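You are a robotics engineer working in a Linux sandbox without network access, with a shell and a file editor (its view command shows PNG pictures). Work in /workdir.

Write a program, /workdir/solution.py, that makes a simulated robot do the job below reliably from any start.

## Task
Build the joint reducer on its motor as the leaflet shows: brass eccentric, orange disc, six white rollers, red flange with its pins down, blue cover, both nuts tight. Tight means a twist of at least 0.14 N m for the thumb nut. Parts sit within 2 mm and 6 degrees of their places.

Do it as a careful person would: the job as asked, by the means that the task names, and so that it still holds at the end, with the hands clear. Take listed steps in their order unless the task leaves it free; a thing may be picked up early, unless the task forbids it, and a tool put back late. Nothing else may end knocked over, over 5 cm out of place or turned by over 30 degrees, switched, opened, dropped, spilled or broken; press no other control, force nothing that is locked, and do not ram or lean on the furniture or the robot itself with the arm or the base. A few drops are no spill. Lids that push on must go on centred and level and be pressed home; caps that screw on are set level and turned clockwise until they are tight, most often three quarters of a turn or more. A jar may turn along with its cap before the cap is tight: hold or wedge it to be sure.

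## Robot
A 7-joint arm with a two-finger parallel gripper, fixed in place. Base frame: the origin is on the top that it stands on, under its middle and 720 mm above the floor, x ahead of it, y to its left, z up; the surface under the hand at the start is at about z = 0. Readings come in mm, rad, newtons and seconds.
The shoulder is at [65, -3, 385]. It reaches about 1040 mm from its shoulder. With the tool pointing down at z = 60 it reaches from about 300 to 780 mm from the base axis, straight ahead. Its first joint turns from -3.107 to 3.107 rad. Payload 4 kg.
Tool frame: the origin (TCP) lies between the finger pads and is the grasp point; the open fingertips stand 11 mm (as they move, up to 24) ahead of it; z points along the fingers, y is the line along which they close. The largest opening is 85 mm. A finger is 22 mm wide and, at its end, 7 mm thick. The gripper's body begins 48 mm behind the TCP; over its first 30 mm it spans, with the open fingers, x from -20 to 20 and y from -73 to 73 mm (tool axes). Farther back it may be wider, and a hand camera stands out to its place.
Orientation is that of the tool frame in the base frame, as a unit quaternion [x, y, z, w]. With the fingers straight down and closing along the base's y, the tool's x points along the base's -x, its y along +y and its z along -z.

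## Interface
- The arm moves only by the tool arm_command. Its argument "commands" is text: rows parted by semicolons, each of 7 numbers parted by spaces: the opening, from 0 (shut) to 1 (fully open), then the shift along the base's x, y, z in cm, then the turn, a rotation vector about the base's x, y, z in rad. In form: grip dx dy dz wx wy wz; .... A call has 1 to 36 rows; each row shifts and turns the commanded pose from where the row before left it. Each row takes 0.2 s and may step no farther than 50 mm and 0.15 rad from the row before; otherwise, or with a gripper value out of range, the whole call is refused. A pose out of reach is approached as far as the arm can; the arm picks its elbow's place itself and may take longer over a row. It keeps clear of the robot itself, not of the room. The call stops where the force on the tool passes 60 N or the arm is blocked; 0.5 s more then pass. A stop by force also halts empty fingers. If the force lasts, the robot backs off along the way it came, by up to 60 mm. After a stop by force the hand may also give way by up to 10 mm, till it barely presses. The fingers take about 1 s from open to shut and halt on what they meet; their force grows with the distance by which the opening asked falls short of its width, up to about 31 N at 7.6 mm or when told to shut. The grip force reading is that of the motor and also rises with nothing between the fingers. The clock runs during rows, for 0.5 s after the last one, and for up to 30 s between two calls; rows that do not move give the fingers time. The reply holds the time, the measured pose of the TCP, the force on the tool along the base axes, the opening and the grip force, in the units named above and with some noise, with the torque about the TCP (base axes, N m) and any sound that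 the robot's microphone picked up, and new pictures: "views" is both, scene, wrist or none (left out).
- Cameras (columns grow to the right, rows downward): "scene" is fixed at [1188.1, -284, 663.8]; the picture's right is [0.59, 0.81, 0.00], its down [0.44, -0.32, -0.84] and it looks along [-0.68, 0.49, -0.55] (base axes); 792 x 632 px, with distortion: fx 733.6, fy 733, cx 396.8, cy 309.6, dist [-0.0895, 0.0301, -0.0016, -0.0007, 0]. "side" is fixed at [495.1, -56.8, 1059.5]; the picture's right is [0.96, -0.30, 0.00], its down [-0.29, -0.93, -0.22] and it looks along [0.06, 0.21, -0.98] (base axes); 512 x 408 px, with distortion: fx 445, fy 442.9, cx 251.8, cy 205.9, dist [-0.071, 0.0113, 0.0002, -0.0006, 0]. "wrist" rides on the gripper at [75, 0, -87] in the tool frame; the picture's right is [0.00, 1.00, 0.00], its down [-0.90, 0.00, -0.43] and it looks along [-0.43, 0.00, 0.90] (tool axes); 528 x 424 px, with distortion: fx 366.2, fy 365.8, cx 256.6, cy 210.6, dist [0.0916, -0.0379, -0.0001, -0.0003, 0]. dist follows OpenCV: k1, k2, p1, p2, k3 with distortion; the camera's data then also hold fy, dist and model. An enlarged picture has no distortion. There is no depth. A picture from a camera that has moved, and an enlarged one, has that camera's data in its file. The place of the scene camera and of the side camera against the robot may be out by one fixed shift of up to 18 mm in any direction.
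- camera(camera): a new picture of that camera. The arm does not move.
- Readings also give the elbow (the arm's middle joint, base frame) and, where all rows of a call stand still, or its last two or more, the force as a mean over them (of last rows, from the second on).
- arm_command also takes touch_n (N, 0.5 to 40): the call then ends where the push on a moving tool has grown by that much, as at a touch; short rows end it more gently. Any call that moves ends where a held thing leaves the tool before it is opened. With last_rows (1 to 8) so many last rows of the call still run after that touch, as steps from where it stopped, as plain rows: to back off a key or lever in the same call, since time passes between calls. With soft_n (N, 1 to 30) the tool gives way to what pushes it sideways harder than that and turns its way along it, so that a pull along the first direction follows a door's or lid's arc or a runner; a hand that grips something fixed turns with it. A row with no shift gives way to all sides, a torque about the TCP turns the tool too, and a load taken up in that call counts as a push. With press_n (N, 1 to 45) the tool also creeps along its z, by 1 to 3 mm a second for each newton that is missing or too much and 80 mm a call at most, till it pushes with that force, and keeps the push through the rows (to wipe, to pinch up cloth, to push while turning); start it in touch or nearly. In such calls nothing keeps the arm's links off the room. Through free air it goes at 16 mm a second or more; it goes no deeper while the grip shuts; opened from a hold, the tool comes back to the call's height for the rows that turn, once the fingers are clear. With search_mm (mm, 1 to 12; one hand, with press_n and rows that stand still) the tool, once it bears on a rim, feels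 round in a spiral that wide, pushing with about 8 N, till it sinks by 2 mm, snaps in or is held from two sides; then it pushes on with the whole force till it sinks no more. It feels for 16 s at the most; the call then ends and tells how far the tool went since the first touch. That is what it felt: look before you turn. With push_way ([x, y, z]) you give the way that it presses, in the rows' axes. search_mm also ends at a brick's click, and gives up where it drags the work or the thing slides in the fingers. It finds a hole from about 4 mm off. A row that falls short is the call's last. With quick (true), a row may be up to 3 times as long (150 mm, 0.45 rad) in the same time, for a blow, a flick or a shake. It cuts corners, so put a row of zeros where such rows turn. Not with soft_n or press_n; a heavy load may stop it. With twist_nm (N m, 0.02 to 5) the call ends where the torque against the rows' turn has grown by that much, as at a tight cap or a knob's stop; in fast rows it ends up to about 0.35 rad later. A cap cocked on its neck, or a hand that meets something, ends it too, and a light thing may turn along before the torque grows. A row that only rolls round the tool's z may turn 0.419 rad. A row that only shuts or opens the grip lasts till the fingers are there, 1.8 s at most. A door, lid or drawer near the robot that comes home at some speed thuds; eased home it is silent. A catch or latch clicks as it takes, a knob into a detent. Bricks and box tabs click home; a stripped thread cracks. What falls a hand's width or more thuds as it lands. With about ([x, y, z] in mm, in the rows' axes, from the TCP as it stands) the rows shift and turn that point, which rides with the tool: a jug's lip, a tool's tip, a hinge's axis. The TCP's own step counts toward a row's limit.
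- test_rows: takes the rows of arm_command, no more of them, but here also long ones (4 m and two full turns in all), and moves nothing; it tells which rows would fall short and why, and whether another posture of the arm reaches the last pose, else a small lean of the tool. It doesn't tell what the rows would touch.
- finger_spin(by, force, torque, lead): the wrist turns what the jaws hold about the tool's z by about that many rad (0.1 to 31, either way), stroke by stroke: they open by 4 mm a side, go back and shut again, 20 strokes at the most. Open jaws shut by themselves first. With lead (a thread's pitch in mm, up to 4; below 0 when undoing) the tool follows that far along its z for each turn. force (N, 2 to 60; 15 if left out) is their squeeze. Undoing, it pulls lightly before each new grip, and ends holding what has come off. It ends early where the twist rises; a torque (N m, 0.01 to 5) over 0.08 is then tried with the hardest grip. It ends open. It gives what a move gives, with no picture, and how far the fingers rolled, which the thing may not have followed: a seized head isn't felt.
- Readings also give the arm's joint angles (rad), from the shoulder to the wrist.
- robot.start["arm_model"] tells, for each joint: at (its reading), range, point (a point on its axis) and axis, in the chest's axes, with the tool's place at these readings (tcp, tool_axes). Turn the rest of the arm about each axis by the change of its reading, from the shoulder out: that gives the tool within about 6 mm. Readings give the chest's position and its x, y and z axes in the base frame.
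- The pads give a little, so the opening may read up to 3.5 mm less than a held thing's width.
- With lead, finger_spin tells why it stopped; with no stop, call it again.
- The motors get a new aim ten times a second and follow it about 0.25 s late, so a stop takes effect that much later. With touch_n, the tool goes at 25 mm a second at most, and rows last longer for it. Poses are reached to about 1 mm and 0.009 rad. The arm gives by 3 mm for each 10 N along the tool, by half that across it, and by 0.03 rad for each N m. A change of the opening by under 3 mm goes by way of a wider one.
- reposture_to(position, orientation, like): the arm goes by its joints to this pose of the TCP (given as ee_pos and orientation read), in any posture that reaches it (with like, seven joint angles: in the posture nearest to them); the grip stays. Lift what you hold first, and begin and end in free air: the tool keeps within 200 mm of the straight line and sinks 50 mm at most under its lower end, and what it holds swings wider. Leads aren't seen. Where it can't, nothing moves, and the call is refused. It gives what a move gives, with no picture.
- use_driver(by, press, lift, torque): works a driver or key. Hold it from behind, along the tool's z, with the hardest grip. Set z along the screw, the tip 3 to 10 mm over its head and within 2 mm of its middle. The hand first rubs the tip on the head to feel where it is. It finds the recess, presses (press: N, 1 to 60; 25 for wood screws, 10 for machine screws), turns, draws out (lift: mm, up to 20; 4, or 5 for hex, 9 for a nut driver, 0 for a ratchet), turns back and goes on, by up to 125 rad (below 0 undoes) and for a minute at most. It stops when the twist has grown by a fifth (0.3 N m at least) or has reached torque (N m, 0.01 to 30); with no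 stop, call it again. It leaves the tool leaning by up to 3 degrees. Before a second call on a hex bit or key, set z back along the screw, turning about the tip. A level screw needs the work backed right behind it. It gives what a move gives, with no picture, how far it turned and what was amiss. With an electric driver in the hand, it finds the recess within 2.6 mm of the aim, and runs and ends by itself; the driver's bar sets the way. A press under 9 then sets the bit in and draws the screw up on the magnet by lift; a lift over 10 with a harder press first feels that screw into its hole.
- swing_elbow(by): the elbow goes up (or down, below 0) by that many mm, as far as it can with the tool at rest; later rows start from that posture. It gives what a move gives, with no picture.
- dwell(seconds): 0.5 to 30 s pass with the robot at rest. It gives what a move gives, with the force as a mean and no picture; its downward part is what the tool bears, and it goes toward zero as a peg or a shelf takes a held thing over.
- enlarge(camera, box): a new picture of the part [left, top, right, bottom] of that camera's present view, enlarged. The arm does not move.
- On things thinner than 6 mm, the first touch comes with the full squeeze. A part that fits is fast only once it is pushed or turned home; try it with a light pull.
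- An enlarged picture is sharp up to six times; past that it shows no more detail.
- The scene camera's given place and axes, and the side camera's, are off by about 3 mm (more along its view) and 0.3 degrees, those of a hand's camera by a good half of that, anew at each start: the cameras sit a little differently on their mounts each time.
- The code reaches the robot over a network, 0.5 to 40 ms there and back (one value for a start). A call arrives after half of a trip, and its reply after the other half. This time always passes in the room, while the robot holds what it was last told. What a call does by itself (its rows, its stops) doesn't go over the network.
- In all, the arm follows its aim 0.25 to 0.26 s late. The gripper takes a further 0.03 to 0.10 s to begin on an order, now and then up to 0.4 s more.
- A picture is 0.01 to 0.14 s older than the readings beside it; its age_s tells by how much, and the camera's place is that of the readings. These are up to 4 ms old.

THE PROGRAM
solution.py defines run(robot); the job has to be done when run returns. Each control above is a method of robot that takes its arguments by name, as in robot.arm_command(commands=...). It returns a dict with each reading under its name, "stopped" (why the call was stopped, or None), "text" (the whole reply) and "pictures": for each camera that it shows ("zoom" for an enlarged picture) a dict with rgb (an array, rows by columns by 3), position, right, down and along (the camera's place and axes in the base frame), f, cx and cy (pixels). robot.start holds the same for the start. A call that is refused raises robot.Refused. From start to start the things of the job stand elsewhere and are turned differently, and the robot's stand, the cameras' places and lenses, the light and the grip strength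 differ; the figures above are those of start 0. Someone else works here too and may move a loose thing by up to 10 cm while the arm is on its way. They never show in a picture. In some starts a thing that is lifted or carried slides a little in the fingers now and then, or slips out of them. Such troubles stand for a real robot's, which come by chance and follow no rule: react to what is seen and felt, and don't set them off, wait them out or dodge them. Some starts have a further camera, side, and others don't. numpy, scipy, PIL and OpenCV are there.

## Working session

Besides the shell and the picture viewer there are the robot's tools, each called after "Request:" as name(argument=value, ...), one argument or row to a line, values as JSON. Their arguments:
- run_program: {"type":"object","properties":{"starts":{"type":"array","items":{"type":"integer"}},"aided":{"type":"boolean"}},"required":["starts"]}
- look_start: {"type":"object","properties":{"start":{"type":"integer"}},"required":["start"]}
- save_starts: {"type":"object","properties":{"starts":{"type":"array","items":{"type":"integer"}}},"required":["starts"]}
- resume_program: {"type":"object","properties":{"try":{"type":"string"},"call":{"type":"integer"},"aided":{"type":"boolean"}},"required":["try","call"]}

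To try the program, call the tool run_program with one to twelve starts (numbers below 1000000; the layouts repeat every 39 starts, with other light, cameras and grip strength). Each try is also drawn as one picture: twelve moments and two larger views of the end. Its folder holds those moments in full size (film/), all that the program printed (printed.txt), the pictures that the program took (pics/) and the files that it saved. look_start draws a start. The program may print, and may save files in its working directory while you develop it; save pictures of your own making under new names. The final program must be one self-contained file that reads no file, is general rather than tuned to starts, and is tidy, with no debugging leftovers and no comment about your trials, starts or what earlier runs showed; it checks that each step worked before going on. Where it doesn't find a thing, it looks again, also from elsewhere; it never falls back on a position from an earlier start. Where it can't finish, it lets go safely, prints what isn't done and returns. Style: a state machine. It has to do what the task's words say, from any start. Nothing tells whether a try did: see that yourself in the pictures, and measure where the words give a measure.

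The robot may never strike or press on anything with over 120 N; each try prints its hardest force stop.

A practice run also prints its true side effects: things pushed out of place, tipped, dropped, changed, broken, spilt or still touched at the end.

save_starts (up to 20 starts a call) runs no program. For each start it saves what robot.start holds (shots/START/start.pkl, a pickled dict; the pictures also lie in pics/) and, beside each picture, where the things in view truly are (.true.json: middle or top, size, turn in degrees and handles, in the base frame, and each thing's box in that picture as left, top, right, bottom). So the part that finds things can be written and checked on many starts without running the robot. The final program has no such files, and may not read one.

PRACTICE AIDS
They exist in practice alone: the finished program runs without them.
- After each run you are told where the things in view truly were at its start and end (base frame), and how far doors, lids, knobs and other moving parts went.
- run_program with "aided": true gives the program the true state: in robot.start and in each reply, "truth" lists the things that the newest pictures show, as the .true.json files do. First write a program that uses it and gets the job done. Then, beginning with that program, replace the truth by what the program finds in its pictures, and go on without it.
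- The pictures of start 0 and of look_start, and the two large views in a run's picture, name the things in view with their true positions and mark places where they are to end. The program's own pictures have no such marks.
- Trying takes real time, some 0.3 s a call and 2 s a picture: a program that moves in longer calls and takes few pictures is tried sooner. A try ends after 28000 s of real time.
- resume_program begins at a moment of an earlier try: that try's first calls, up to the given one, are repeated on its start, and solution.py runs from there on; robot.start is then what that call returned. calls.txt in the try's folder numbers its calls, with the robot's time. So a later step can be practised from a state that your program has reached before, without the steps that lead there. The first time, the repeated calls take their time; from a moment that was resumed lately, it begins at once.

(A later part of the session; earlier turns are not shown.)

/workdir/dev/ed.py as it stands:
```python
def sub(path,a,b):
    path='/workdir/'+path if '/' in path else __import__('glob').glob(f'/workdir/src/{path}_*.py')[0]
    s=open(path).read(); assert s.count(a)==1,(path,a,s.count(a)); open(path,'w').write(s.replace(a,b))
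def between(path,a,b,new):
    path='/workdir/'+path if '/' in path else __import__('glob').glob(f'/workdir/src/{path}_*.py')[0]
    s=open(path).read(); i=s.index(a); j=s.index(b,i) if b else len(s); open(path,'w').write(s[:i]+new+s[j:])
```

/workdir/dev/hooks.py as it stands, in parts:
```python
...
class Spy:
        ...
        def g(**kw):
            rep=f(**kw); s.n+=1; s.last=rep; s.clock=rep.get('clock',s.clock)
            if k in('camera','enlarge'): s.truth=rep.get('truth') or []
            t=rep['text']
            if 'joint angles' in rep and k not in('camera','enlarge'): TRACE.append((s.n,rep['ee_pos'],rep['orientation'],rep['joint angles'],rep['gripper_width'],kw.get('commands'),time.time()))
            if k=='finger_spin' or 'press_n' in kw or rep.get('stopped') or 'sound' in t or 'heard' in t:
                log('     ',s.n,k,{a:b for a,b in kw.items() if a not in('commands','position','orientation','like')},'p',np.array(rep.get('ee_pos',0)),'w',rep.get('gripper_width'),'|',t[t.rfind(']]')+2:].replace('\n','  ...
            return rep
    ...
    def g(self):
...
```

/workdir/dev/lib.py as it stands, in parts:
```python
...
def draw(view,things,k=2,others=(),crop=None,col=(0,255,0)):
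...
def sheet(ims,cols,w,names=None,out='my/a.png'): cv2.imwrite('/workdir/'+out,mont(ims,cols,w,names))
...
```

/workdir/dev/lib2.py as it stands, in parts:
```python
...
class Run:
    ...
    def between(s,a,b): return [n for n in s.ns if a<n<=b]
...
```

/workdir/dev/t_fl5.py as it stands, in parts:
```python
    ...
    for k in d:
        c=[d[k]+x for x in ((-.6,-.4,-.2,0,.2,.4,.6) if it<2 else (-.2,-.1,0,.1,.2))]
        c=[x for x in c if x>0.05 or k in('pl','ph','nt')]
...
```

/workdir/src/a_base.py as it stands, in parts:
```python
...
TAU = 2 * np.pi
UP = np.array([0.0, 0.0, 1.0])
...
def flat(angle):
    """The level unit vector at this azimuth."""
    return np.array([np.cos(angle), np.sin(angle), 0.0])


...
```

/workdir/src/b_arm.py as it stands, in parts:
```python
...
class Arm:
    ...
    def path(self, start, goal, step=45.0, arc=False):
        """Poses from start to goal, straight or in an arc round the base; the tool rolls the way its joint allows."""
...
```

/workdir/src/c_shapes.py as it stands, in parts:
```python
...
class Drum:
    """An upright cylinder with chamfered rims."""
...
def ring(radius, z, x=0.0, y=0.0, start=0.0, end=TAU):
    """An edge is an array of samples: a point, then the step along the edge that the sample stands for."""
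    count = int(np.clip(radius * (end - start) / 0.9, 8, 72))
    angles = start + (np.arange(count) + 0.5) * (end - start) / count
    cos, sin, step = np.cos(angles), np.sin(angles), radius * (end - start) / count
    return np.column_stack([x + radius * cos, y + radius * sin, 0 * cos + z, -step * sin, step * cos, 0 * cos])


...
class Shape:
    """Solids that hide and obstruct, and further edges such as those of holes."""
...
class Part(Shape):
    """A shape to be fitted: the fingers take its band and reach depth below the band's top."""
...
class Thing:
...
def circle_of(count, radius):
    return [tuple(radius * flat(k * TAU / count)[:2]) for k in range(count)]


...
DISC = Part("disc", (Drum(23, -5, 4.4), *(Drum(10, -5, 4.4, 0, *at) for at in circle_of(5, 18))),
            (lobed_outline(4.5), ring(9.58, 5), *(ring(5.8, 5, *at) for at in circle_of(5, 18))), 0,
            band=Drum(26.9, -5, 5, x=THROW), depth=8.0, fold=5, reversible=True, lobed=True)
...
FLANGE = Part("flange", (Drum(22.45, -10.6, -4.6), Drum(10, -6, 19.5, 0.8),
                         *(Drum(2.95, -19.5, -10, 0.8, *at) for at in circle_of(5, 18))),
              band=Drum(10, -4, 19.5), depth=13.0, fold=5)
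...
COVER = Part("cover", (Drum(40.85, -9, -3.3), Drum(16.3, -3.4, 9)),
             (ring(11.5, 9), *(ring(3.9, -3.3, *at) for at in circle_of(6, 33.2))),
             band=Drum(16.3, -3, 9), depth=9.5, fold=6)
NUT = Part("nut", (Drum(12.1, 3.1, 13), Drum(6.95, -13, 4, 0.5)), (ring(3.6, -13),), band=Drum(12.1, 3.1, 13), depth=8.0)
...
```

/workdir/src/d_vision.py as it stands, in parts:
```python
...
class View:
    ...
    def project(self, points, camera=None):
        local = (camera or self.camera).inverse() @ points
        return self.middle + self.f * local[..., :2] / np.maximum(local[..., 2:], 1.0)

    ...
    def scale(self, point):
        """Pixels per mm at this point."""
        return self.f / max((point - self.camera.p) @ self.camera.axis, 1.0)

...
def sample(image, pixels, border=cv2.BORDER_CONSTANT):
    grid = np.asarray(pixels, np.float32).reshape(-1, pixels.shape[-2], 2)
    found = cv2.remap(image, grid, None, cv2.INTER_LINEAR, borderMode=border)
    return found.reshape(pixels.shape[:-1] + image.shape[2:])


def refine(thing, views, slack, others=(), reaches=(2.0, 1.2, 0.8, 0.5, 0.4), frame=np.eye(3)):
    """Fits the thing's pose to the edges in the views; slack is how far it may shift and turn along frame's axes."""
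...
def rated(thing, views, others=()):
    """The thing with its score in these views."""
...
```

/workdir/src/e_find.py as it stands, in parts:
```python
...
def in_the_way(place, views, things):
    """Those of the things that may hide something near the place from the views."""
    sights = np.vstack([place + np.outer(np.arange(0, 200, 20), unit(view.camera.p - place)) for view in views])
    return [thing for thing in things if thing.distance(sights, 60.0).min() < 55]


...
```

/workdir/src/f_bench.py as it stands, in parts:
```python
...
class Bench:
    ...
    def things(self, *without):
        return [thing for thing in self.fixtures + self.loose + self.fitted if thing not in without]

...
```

View /workdir/my/a.png

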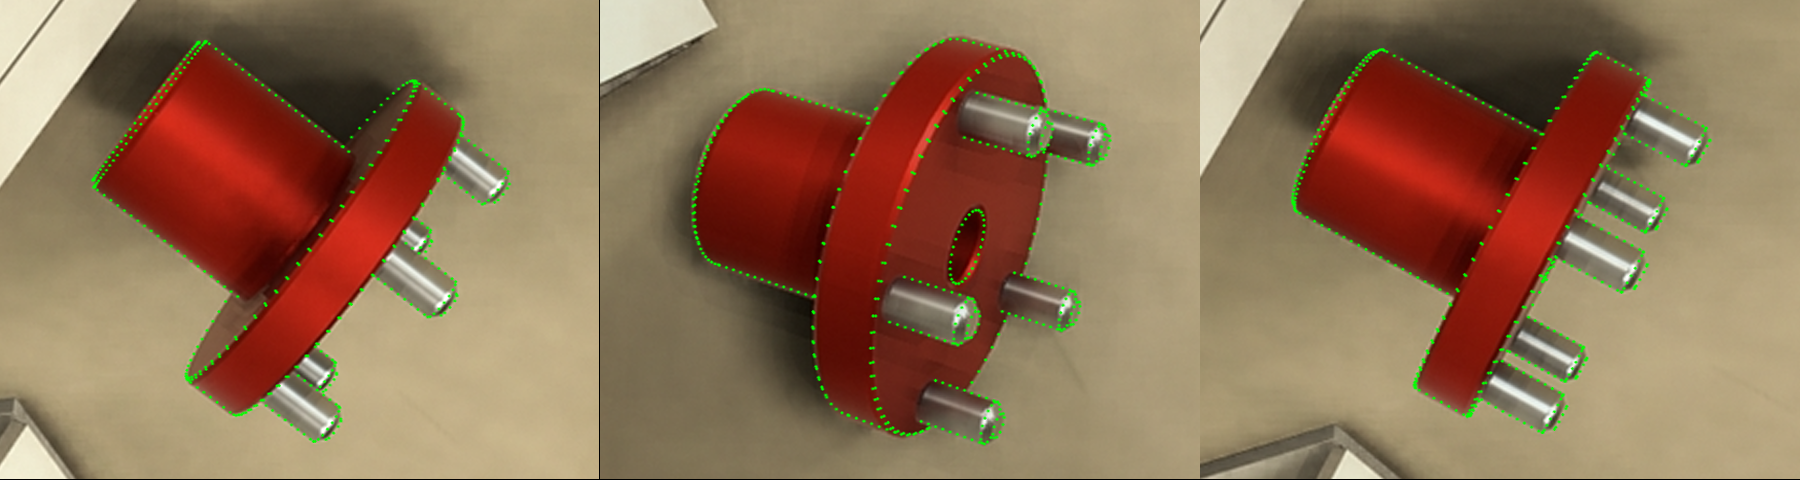

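```bash
cd /workdir/dev && export OMP_NUM_THREADS=1 OPENBLAS_NUM_THREADS=1 && for s in 0 1 2 8 9 10; do echo -n "step $s: "; grep -h -B1 "\[$s\] pick" ../runs/020_*/log.txt | grep -o " w[0-9.]* " | tr -d '\n'; echo; done; cat > t_fl6.py <<'E'
from lib2 import *
data=[]
for run in sorted(os.path.basename(f) for f in glob.glob('/workdir/runs/02[02]_*'))[:14]:
    R=Run(run)
    a=[s for s in R.states if s['state']=='inspect' and s['done']==8][0]; b=[s for s in R.states if s['state']=='plan' and s['done']==8][0]
    job=R.job(b['n'],'plan'); ns=R.between(a['n'],b['n']); V=[R[n] for n in ns if R[n].f>500]
    if job.part.shape is FLANGE: data.append((job.part.pose,V,job.bench.things(job.part)))
def mk(d):
    return Part("flange",(Drum(d['pr'],d['pl'],d['ph'],d['pc']),Drum(d['hr'],-6,d['ht'],d['hc']),*(Drum(d['nr'],d['nt'],-9,d['nc'],*at) for at in circle_of(5,d['c']))),
        (ring(d['br'],d['pl']),),band=FLANGE.band,depth=13,fold=5)
d=dict(pr=22.4,pl=-10.5,ph=-3.4,pc=0.5,hr=10.9,ht=19.5,hc=.7,nr=2.47,nt=-19.5,nc=1,c=18,br=4.4)
flat_=[(p,v,o) for p,V,o in data for v in V]; poses=[p for p,v,o in flat_]
def fit(S,sl=(1,1,.3,0,0,.03)):
    global poses
    f=[refine(Thing(S,q),[v],sl,o,reaches=(1.2,.8,.5,.3)) for q,(p,v,o) in zip(poses,flat_)]; poses=[x.pose for x in f]; return np.mean([x.score for x in f]),np.mean([q.p[2] for q in poses])
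def sc(d):
    S=mk(d); return np.mean([rated(Thing(S,q),[v],o).score for q,(p,v,o) in zip(poses,flat_)])
print(len(flat_),fit(FLANGE),fit(mk(d)))
for it in range(2):
    for k in ('pr','pl','ph','pc','hr','ht','hc','nr','nt','nc'):
        c=[d[k]+x for x in (-.3,-.15,0,.15,.3)]
        d[k]=round(max(c,key=lambda x:sc({**d,k:x})),2)
    print(fit(mk(d)),d)
sheet([draw(flat_[k][1],[Thing(mk(d),poses[k])],k=2,crop=1.15) for k in (0,1,2,4)],4,440)
E
python3 t_fl6.py
```

```text
step 0:  w17.7  w17.6  w17.5  w17.6  w17.9  w17.7  w17.8  w17.9  w17.5  w17.6  w17.6  w17.4 
step 1:  w54.6  w54.3  w54.4  w54.3  w54.5  w54.4  w54.3  w54.5  w54.6  w54.1  w54.4 
step 2:  w13.6  w13.7  w13.5  w13.5  w13.6  w13.8  w13.8  w12.9  w13.2 
step 8:  w21.4  w21.4  w21.3  w21.9  w21.9  w22.1  w22.1  w21.7  w22.1  w22.1 
step 9:  w33.1  w34.1  w33.1  w33.9  w33.9  w33.9  w33.9  w33.7  w33.9  w33.8  w33.7  w33.8  w33.2  w34.1 
step 10:  w25.0  w24.9  w24.8  w24.6  w24.8  w24.6  w24.6  w24.9 
38 (np.float64(0.6682073770197291), np.float64(19.905699644685015)) (np.float64(0.7921957183925056), np.float64(19.708295137939906))
(np.float64(0.7968428129880555), np.float64(19.72974860594866)) {'pr': 22.4, 'pl': -10.5, 'ph': -3.4, 'pc': 0.5, 'hr': 10.9, 'ht': 19.65, 'hc': 1.0, 'nr': 2.47, 'nt': -19.5, 'nc': 1, 'c': 18, 'br': 4.4}
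(np.float64(0.8076853037951064), np.float64(19.765830048915305)) {'pr': 22.4, 'pl': -10.5, 'ph': -3.4, 'pc': 0.5, 'hr': 10.9, 'ht': 19.5, 'hc': 1.3, 'nr': 2.47, 'nt': -19.5, 'nc': 1, 'c': 18, 'br': 4.4}
```

View /workdir/my/a.png

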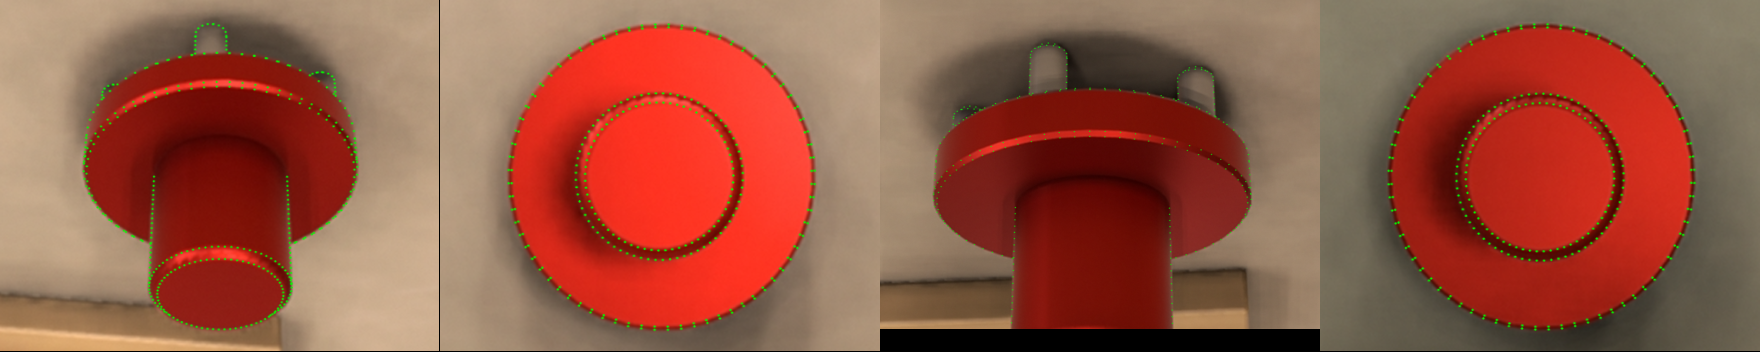

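```bash
cd /workdir/dev && export OMP_NUM_THREADS=1 OPENBLAS_NUM_THREADS=1 && cat > t_dim4.py <<'E'
from lib2 import *
which=sys.argv[1]
def lobes(z,r0,a5,a10):
    angles = np.linspace(0, TAU, 101)
    radii = r0 + a5 * np.cos(5 * angles) + a10 * np.cos(10 * angles)
    corners = np.column_stack([radii * np.cos(angles), radii * np.sin(angles), 0 * angles + z])
    return np.hstack([(corners[1:] + corners[:-1]) / 2, np.diff(corners, axis=0)])
M={'cover':(COVER,[9],dict(pr=41,ph=-3,pc=.6,hr=17,hc=.7,b=11.5,bc=.5,h=3.9,c=33,hh=.4),
   lambda d:Shape('c',(Drum(d['pr'],-9,d['ph'],d['pc']),Drum(d['hr'],-5,9,d['hc'])),(ring(d['b'],9-d['bc']),ring(d['b']+d['bc'],9),*(ring(d['h'],d['ph'],*at) for at in circle_of(6,d['c']))))),
   'nut':(NUT,[10,11],dict(hr=12.4,hl=3,hc=.4,sr=6.95,sc=.5),lambda d:Shape('n',(Drum(d['hr'],d['hl'],13,d['hc']),Drum(d['sr'],-13,4,d['sc'])),(ring(3.6,-13),))),
   'disc':(DISC,[1],dict(r0=25.4,a5=2.54,a10=-.16,z=4.5,b=9.58,bz=5,h=5.8,hz=5,c=18),lambda d:Shape('d',DISC.solids,(lobes(d['z'],d['r0'],d['a5'],d['a10']),ring(d['b'],d['bz']),*(ring(d['h'],d['hz'],*at) for at in circle_of(5,d['c']))),0))}
old,steps,d,mk=M[which]
F=[]
for run in sorted(os.path.basename(f) for f in glob.glob('/workdir/runs/02[02]_*'))[:14]:
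    R=Run(run)
    for a,b in zip(R.states,R.states[1:]):
        if a['state']=='inspect' and b['state']=='plan' and a['done'] in steps:
            job=R.job(b['n'],'plan')
            if job.part.shape is old: F+=[(job.part.pose,R[n],job.bench.things(job.part)) for n in R.between(a['n'],b['n'])[:2]]
F=F[:36]; F=[(p,v,in_the_way(p.p,[v],o)) for p,v,o in F]; poses=[p for p,v,o in F]
def fit(S,sl=(1,1,.3,0,0,.03)):
    global poses
    f=[refine(Thing(S,q),[v],sl,o,reaches=(1.2,.8,.5,.3)) for q,(p,v,o) in zip(poses,F)]; poses=[x.pose for x in f]; return round(np.mean([x.score for x in f]),3),round(np.min([x.score for x in f]),2),round(np.median([q.p[2] for q in poses]),2)
def sc(d):
    S=mk(d); return np.mean([rated(Thing(S,q),[v],o).score for q,(p,v,o) in zip(poses,F)])
print(which,len(F),fit(old),fit(mk(d)))
for it in range(3):
    for k in d:
        c=[d[k]+x for x in (-.3,-.15,0,.15,.3) if d[k]<0 or d[k]+x>=0]
        d[k]=round(max(c,key=lambda x:sc({**d,k:x})),2)
    print(fit(mk(d)),d)
sheet([draw(F[k][1],[Thing(mk(d),poses[k])],k=2,crop=1.15) for k in (0,1,2,5)],4,440,out=f'my/{which}.png')
E
(python3 t_dim4.py cover & python3 t_dim4.py nut; wait; python3 t_dim4.py disc) | sed 's/np.float64//g'; python3 -c "
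import cv2,numpy as np
cv2.imwrite('/workdir/my/a.png',np.vstack([cv2.imread(f'/workdir/my/{w}.png') for w in ('cover','nut','disc')]))"
```

```text
nut 36 ((0.624), (0.52), (13.0)) ((0.606), (0.48), (13.07))
((0.638), (0.52), (13.01)) {'hr': 12.25, 'hl': 2.85, 'hc': 0.25, 'sr': 6.95, 'sc': 0.35}
((0.64), (0.51), (12.96)) {'hr': 12.25, 'hl': 2.85, 'hc': 0.25, 'sr': 6.95, 'sc': 0.35}
((0.65), (0.55), (12.56)) {'hr': 12.25, 'hl': 2.85, 'hc': 0.1, 'sr': 6.95, 'sc': 0.35}
cover 36 ((0.813), (0.65), (9.3)) ((0.818), (0.72), (9.3))
((0.838), (0.72), (8.91)) {'pr': 41.15, 'ph': -3, 'pc': 0.45, 'hr': 16.85, 'hc': 0.4, 'b': 11.35, 'bc': 0.5, 'h': 3.9, 'c': 32.85, 'hh': 0.1}
((0.844), (0.72), (8.47)) {'pr': 41.0, 'ph': -3, 'pc': 0.15, 'hr': 16.85, 'hc': 0.4, 'b': 11.35, 'bc': 0.5, 'h': 3.9, 'c': 33.0, 'hh': 0.1}
((0.842), (0.72), (8.13)) {'pr': 41.0, 'ph': -2.85, 'pc': 0.15, 'hr': 16.85, 'hc': 0.4, 'b': 11.35, 'bc': 0.5, 'h': 3.9, 'c': 33.0, 'hh': 0.1}
disc 36 ((0.804), (0.71), (22.27)) ((0.804), (0.7), (22.37))
((0.873), (0.66), (22.67)) {'r0': 25.55, 'a5': 2.54, 'a10': -0.16, 'z': 4.5, 'b': 9.28, 'bz': 4.7, 'h': 5.5, 'hz': 4.7, 'c': 18}
((0.886), (0.79), (23.23)) {'r0': 25.55, 'a5': 2.54, 'a10': -0.16, 'z': 4.5, 'b': 9.13, 'bz': 4.4, 'h': 5.35, 'hz': 4.4, 'c': 18}
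((0.885), (0.74), (24.05)) {'r0': 25.4, 'a5': 2.54, 'a10': -0.16, 'z': 4.5, 'b': 9.13, 'bz': 4.4, 'h': 5.35, 'hz': 4.4, 'c': 17.85}
```

View /workdir/my/a.png

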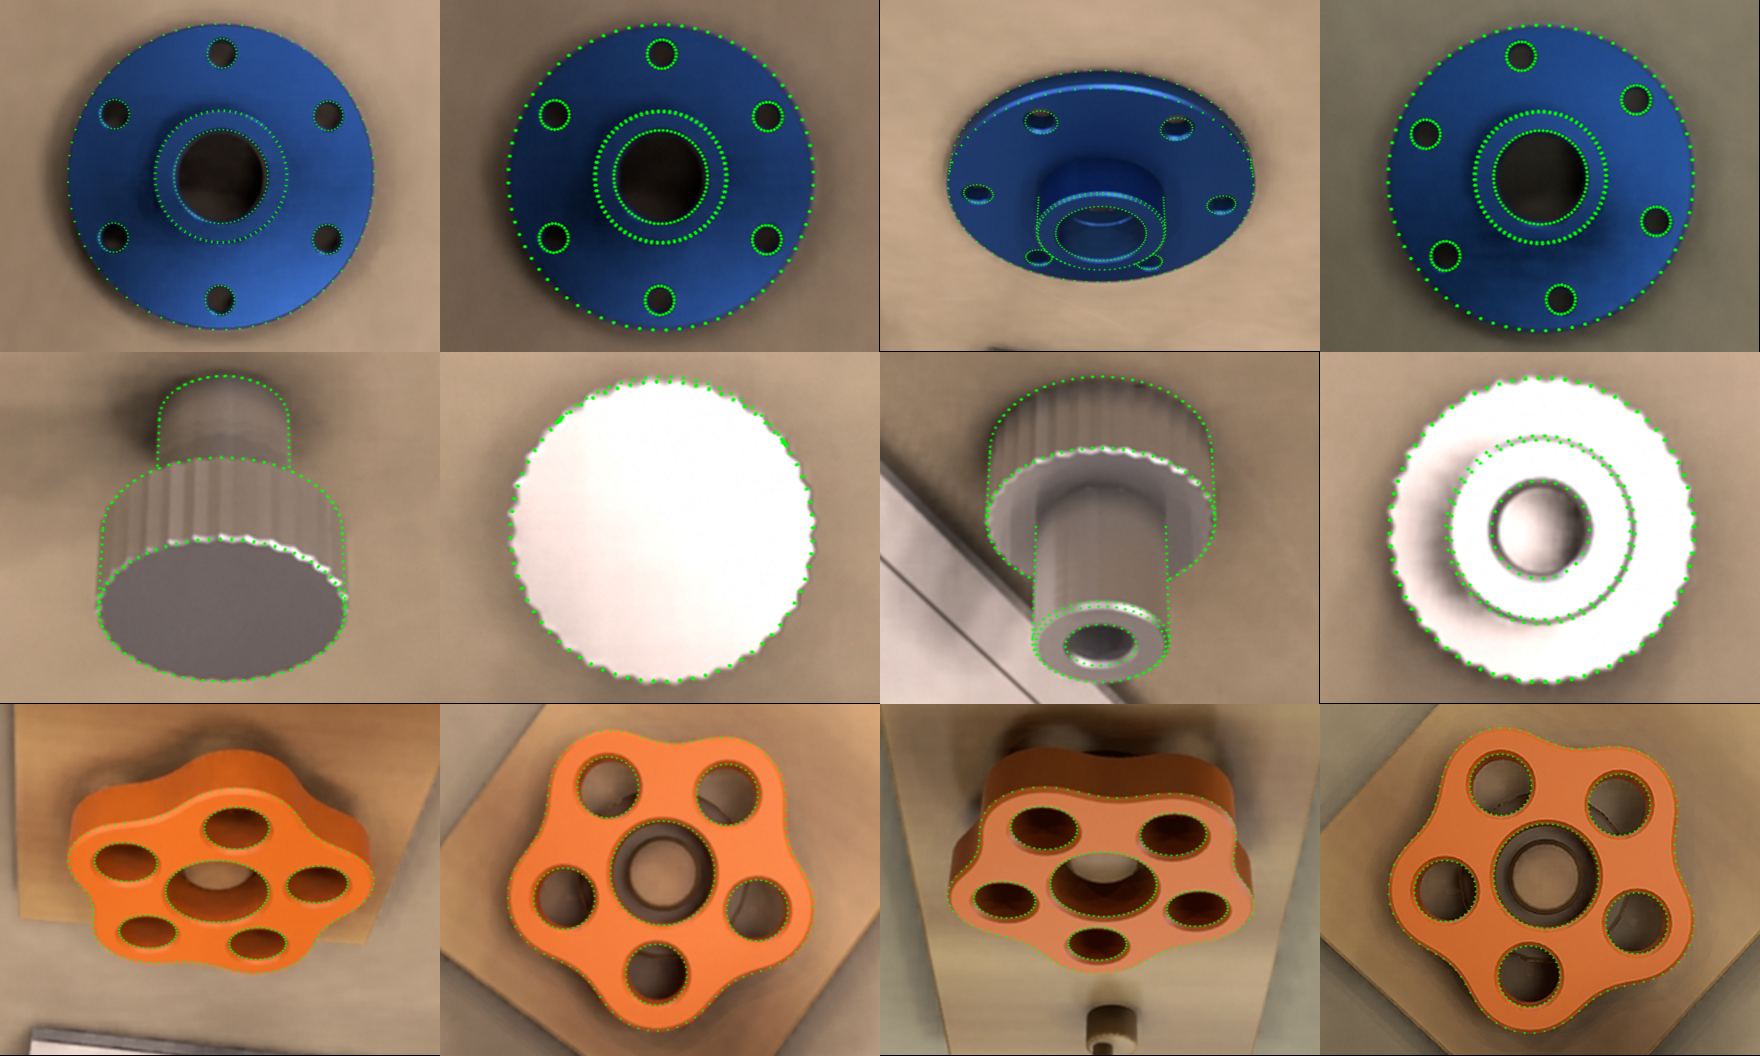

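```bash
cd /workdir/dev && export OMP_NUM_THREADS=1 OPENBLAS_NUM_THREADS=1 && python3 - <<'E'
from ed import *
between('dev/t_dim4.py',"   'disc':","old,steps","""   'disc':(DISC,[1],dict(r0=25.55,a5=2.54,a10=-.16,oc=.6,b=9.25,bc=.8,h=5.4,hc=.8,c=18),lambda d:Shape('d',(Drum(23,-5,4.1),*(Drum(10,-5,4.1,0,*at) for at in circle_of(5,18))),(lobes(5-d['oc'],d['r0'],d['a5'],d['a10']),lobes(5,d['r0']-d['oc'],d['a5'],d['a10']),ring(d['b'],5-d['bc']),ring(d['b']+d['bc'],5),*(r for at in circle_of(5,d['c']) for r in (ring(d['h'],5-d['hc'],*at),ring(d['h']+d['hc'],5,*at)))),0))}
""")
sub('dev/t_dim4.py','sl=(1,1,.3,0,0,.03)','sl=(1,1,0,0,0,.03)')
sub('dev/t_dim4.py','(-.3,-.15,0,.15,.3)','(-.2,-.1,0,.1,.2)')
sub('dev/t_dim4.py',"ring(d['h'],d['ph'],*at) for at in circle_of(6,d['c'])","r for at in circle_of(6,d['c']) for r in (ring(d['h'],d['ph'],*at),ring(d['h']-d['hh'],d['ph']-d['hh'],*at))")
sub('dev/t_dim4.py',"Drum(d['pr'],-9,d['ph'],d['pc'])","Drum(d['pr'],-9,d['ph'],d['pc'])")
E
(python3 t_dim4.py cover & python3 t_dim4.py disc; wait) | sed 's/np.float64//g'
```

```text
disc 36 ((0.805), (0.71), (22.0)) ((0.759), (0.68), (22.0))
((0.818), (0.74), (22.0)) {'r0': 25.75, 'a5': 2.44, 'a10': -0.16, 'oc': 0.4, 'b': 9.05, 'bc': 0.6, 'h': 5.2, 'hc': 0.6, 'c': 18.1}
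((0.835), (0.76), (22.0)) {'r0': 25.75, 'a5': 2.54, 'a10': -0.16, 'oc': 0.5, 'b': 9.05, 'bc': 0.4, 'h': 5.4, 'hc': 0.4, 'c': 17.9}
((0.855), (0.83), (22.0)) {'r0': 25.75, 'a5': 2.54, 'a10': -0.16, 'oc': 0.5, 'b': 8.95, 'bc': 0.3, 'h': 5.3, 'hc': 0.2, 'c': 18.1}
cover 36 ((0.813), (0.65), (9.0)) ((0.816), (0.71), (9.0))
((0.833), (0.72), (9.0)) {'pr': 41.2, 'ph': -2.9, 'pc': 0.5, 'hr': 16.8, 'hc': 0.5, 'b': 11.3, 'bc': 0.5, 'h': 3.9, 'c': 33, 'hh': 0.2}
((0.843), (0.73), (9.0)) {'pr': 41.0, 'ph': -3.0, 'pc': 0.3, 'hr': 16.8, 'hc': 0.4, 'b': 11.4, 'bc': 0.5, 'h': 3.9, 'c': 33, 'hh': 0.1}
((0.843), (0.74), (9.0)) {'pr': 41.0, 'ph': -3.1, 'pc': 0.2, 'hr': 16.8, 'hc': 0.4, 'b': 11.3, 'bc': 0.5, 'h': 3.8, 'c': 33, 'hh': 0.1}
```

```bash
cd /workdir/dev && export OMP_NUM_THREADS=1 OPENBLAS_NUM_THREADS=1 && cat > t_prof2.py <<'E'
from lib2 import *
import scipy.signal as sg
for run in sorted(os.path.basename(f) for f in glob.glob('/workdir/runs/02[02]_*'))[:8]:
    R=Run(run)
    a,b=[(a,b) for a,b in zip(R.states,R.states[1:]) if a['state']=='inspect' and b['state']=='plan' and a['done']==1][0]
    job=R.job(b['n'],'plan'); v=R[R.between(a['n'],b['n'])[1]]; p=refine(job.part,[v],(1,1,0,0,0,.03)).pose
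    out=[]
    for cs,rs in (([(0,0)],np.arange(8,11.5,.05)),(circle_of(5,18),np.arange(4,7.5,.05))):
        pts=np.array([[np.array([*c,4.5])+r*flat(t) for r in rs] for c in cs for t in np.arange(0,TAU,.1)])
        prof=sample(v.rgb.astype(np.float32),v.project(p@pts)); g=np.linalg.norm(np.gradient(prof,axis=1),axis=2).mean(0)
        out.append([(round(rs[k],2),round(float(g[k]),1)) for k in sg.find_peaks(g,prominence=.1)[0]])
    ds=np.arange(-2,2,.05); pts=np.array([[(25.4+2.54*np.cos(5*t)-.16*np.cos(10*t)+d)*flat(t)+4.5*UP for d in ds] for t in np.arange(0,TAU,.03)])
    prof=sample(v.rgb.astype(np.float32),v.project(p@pts)); g=np.linalg.norm(np.gradient(prof,axis=1),axis=2).mean(0)
    out.append([(round(ds[k],2),round(float(g[k]),1)) for k in sg.find_peaks(g,prominence=.1)[0]])
    print(str(out).replace('np.float64',''),round(v.scale(p.p),1))
E
python3 t_prof2.py
```

```text
[[((9.55), 9.0)], [((5.75), 9.0)], [((0.1), 5.8)]] 4.0
[[((9.6), 8.1)], [((5.8), 7.8)], [((0.1), 6.1)]] 4.1
[[((8.5), 4.1), ((9.0), 7.7), ((9.25), 8.1), ((9.6), 13.3)], [((4.15), 1.7), ((5.2), 6.3), ((5.85), 12.7)], [((0.05), 8.2), ((0.6), 4.7)]] 4.1
[[((9.6), 11.9)], [((5.8), 12.1)], [((0.05), 8.6)]] 4.1
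[[((9.0), 9.1), ((9.6), 12.1)], [((5.8), 12.5)], [((0.05), 8.7)]] 4.1
[[((9.6), 11.4)], [((5.8), 11.7)], [((0.05), 7.5)]] 4.1
[[((9.55), 8.4)], [((5.8), 8.4)], [((0.05), 6.2)]] 4.0
[[((9.2), 7.0), ((9.6), 9.3)], [((5.8), 9.3)], [((0.05), 6.2)]] 4.1
```

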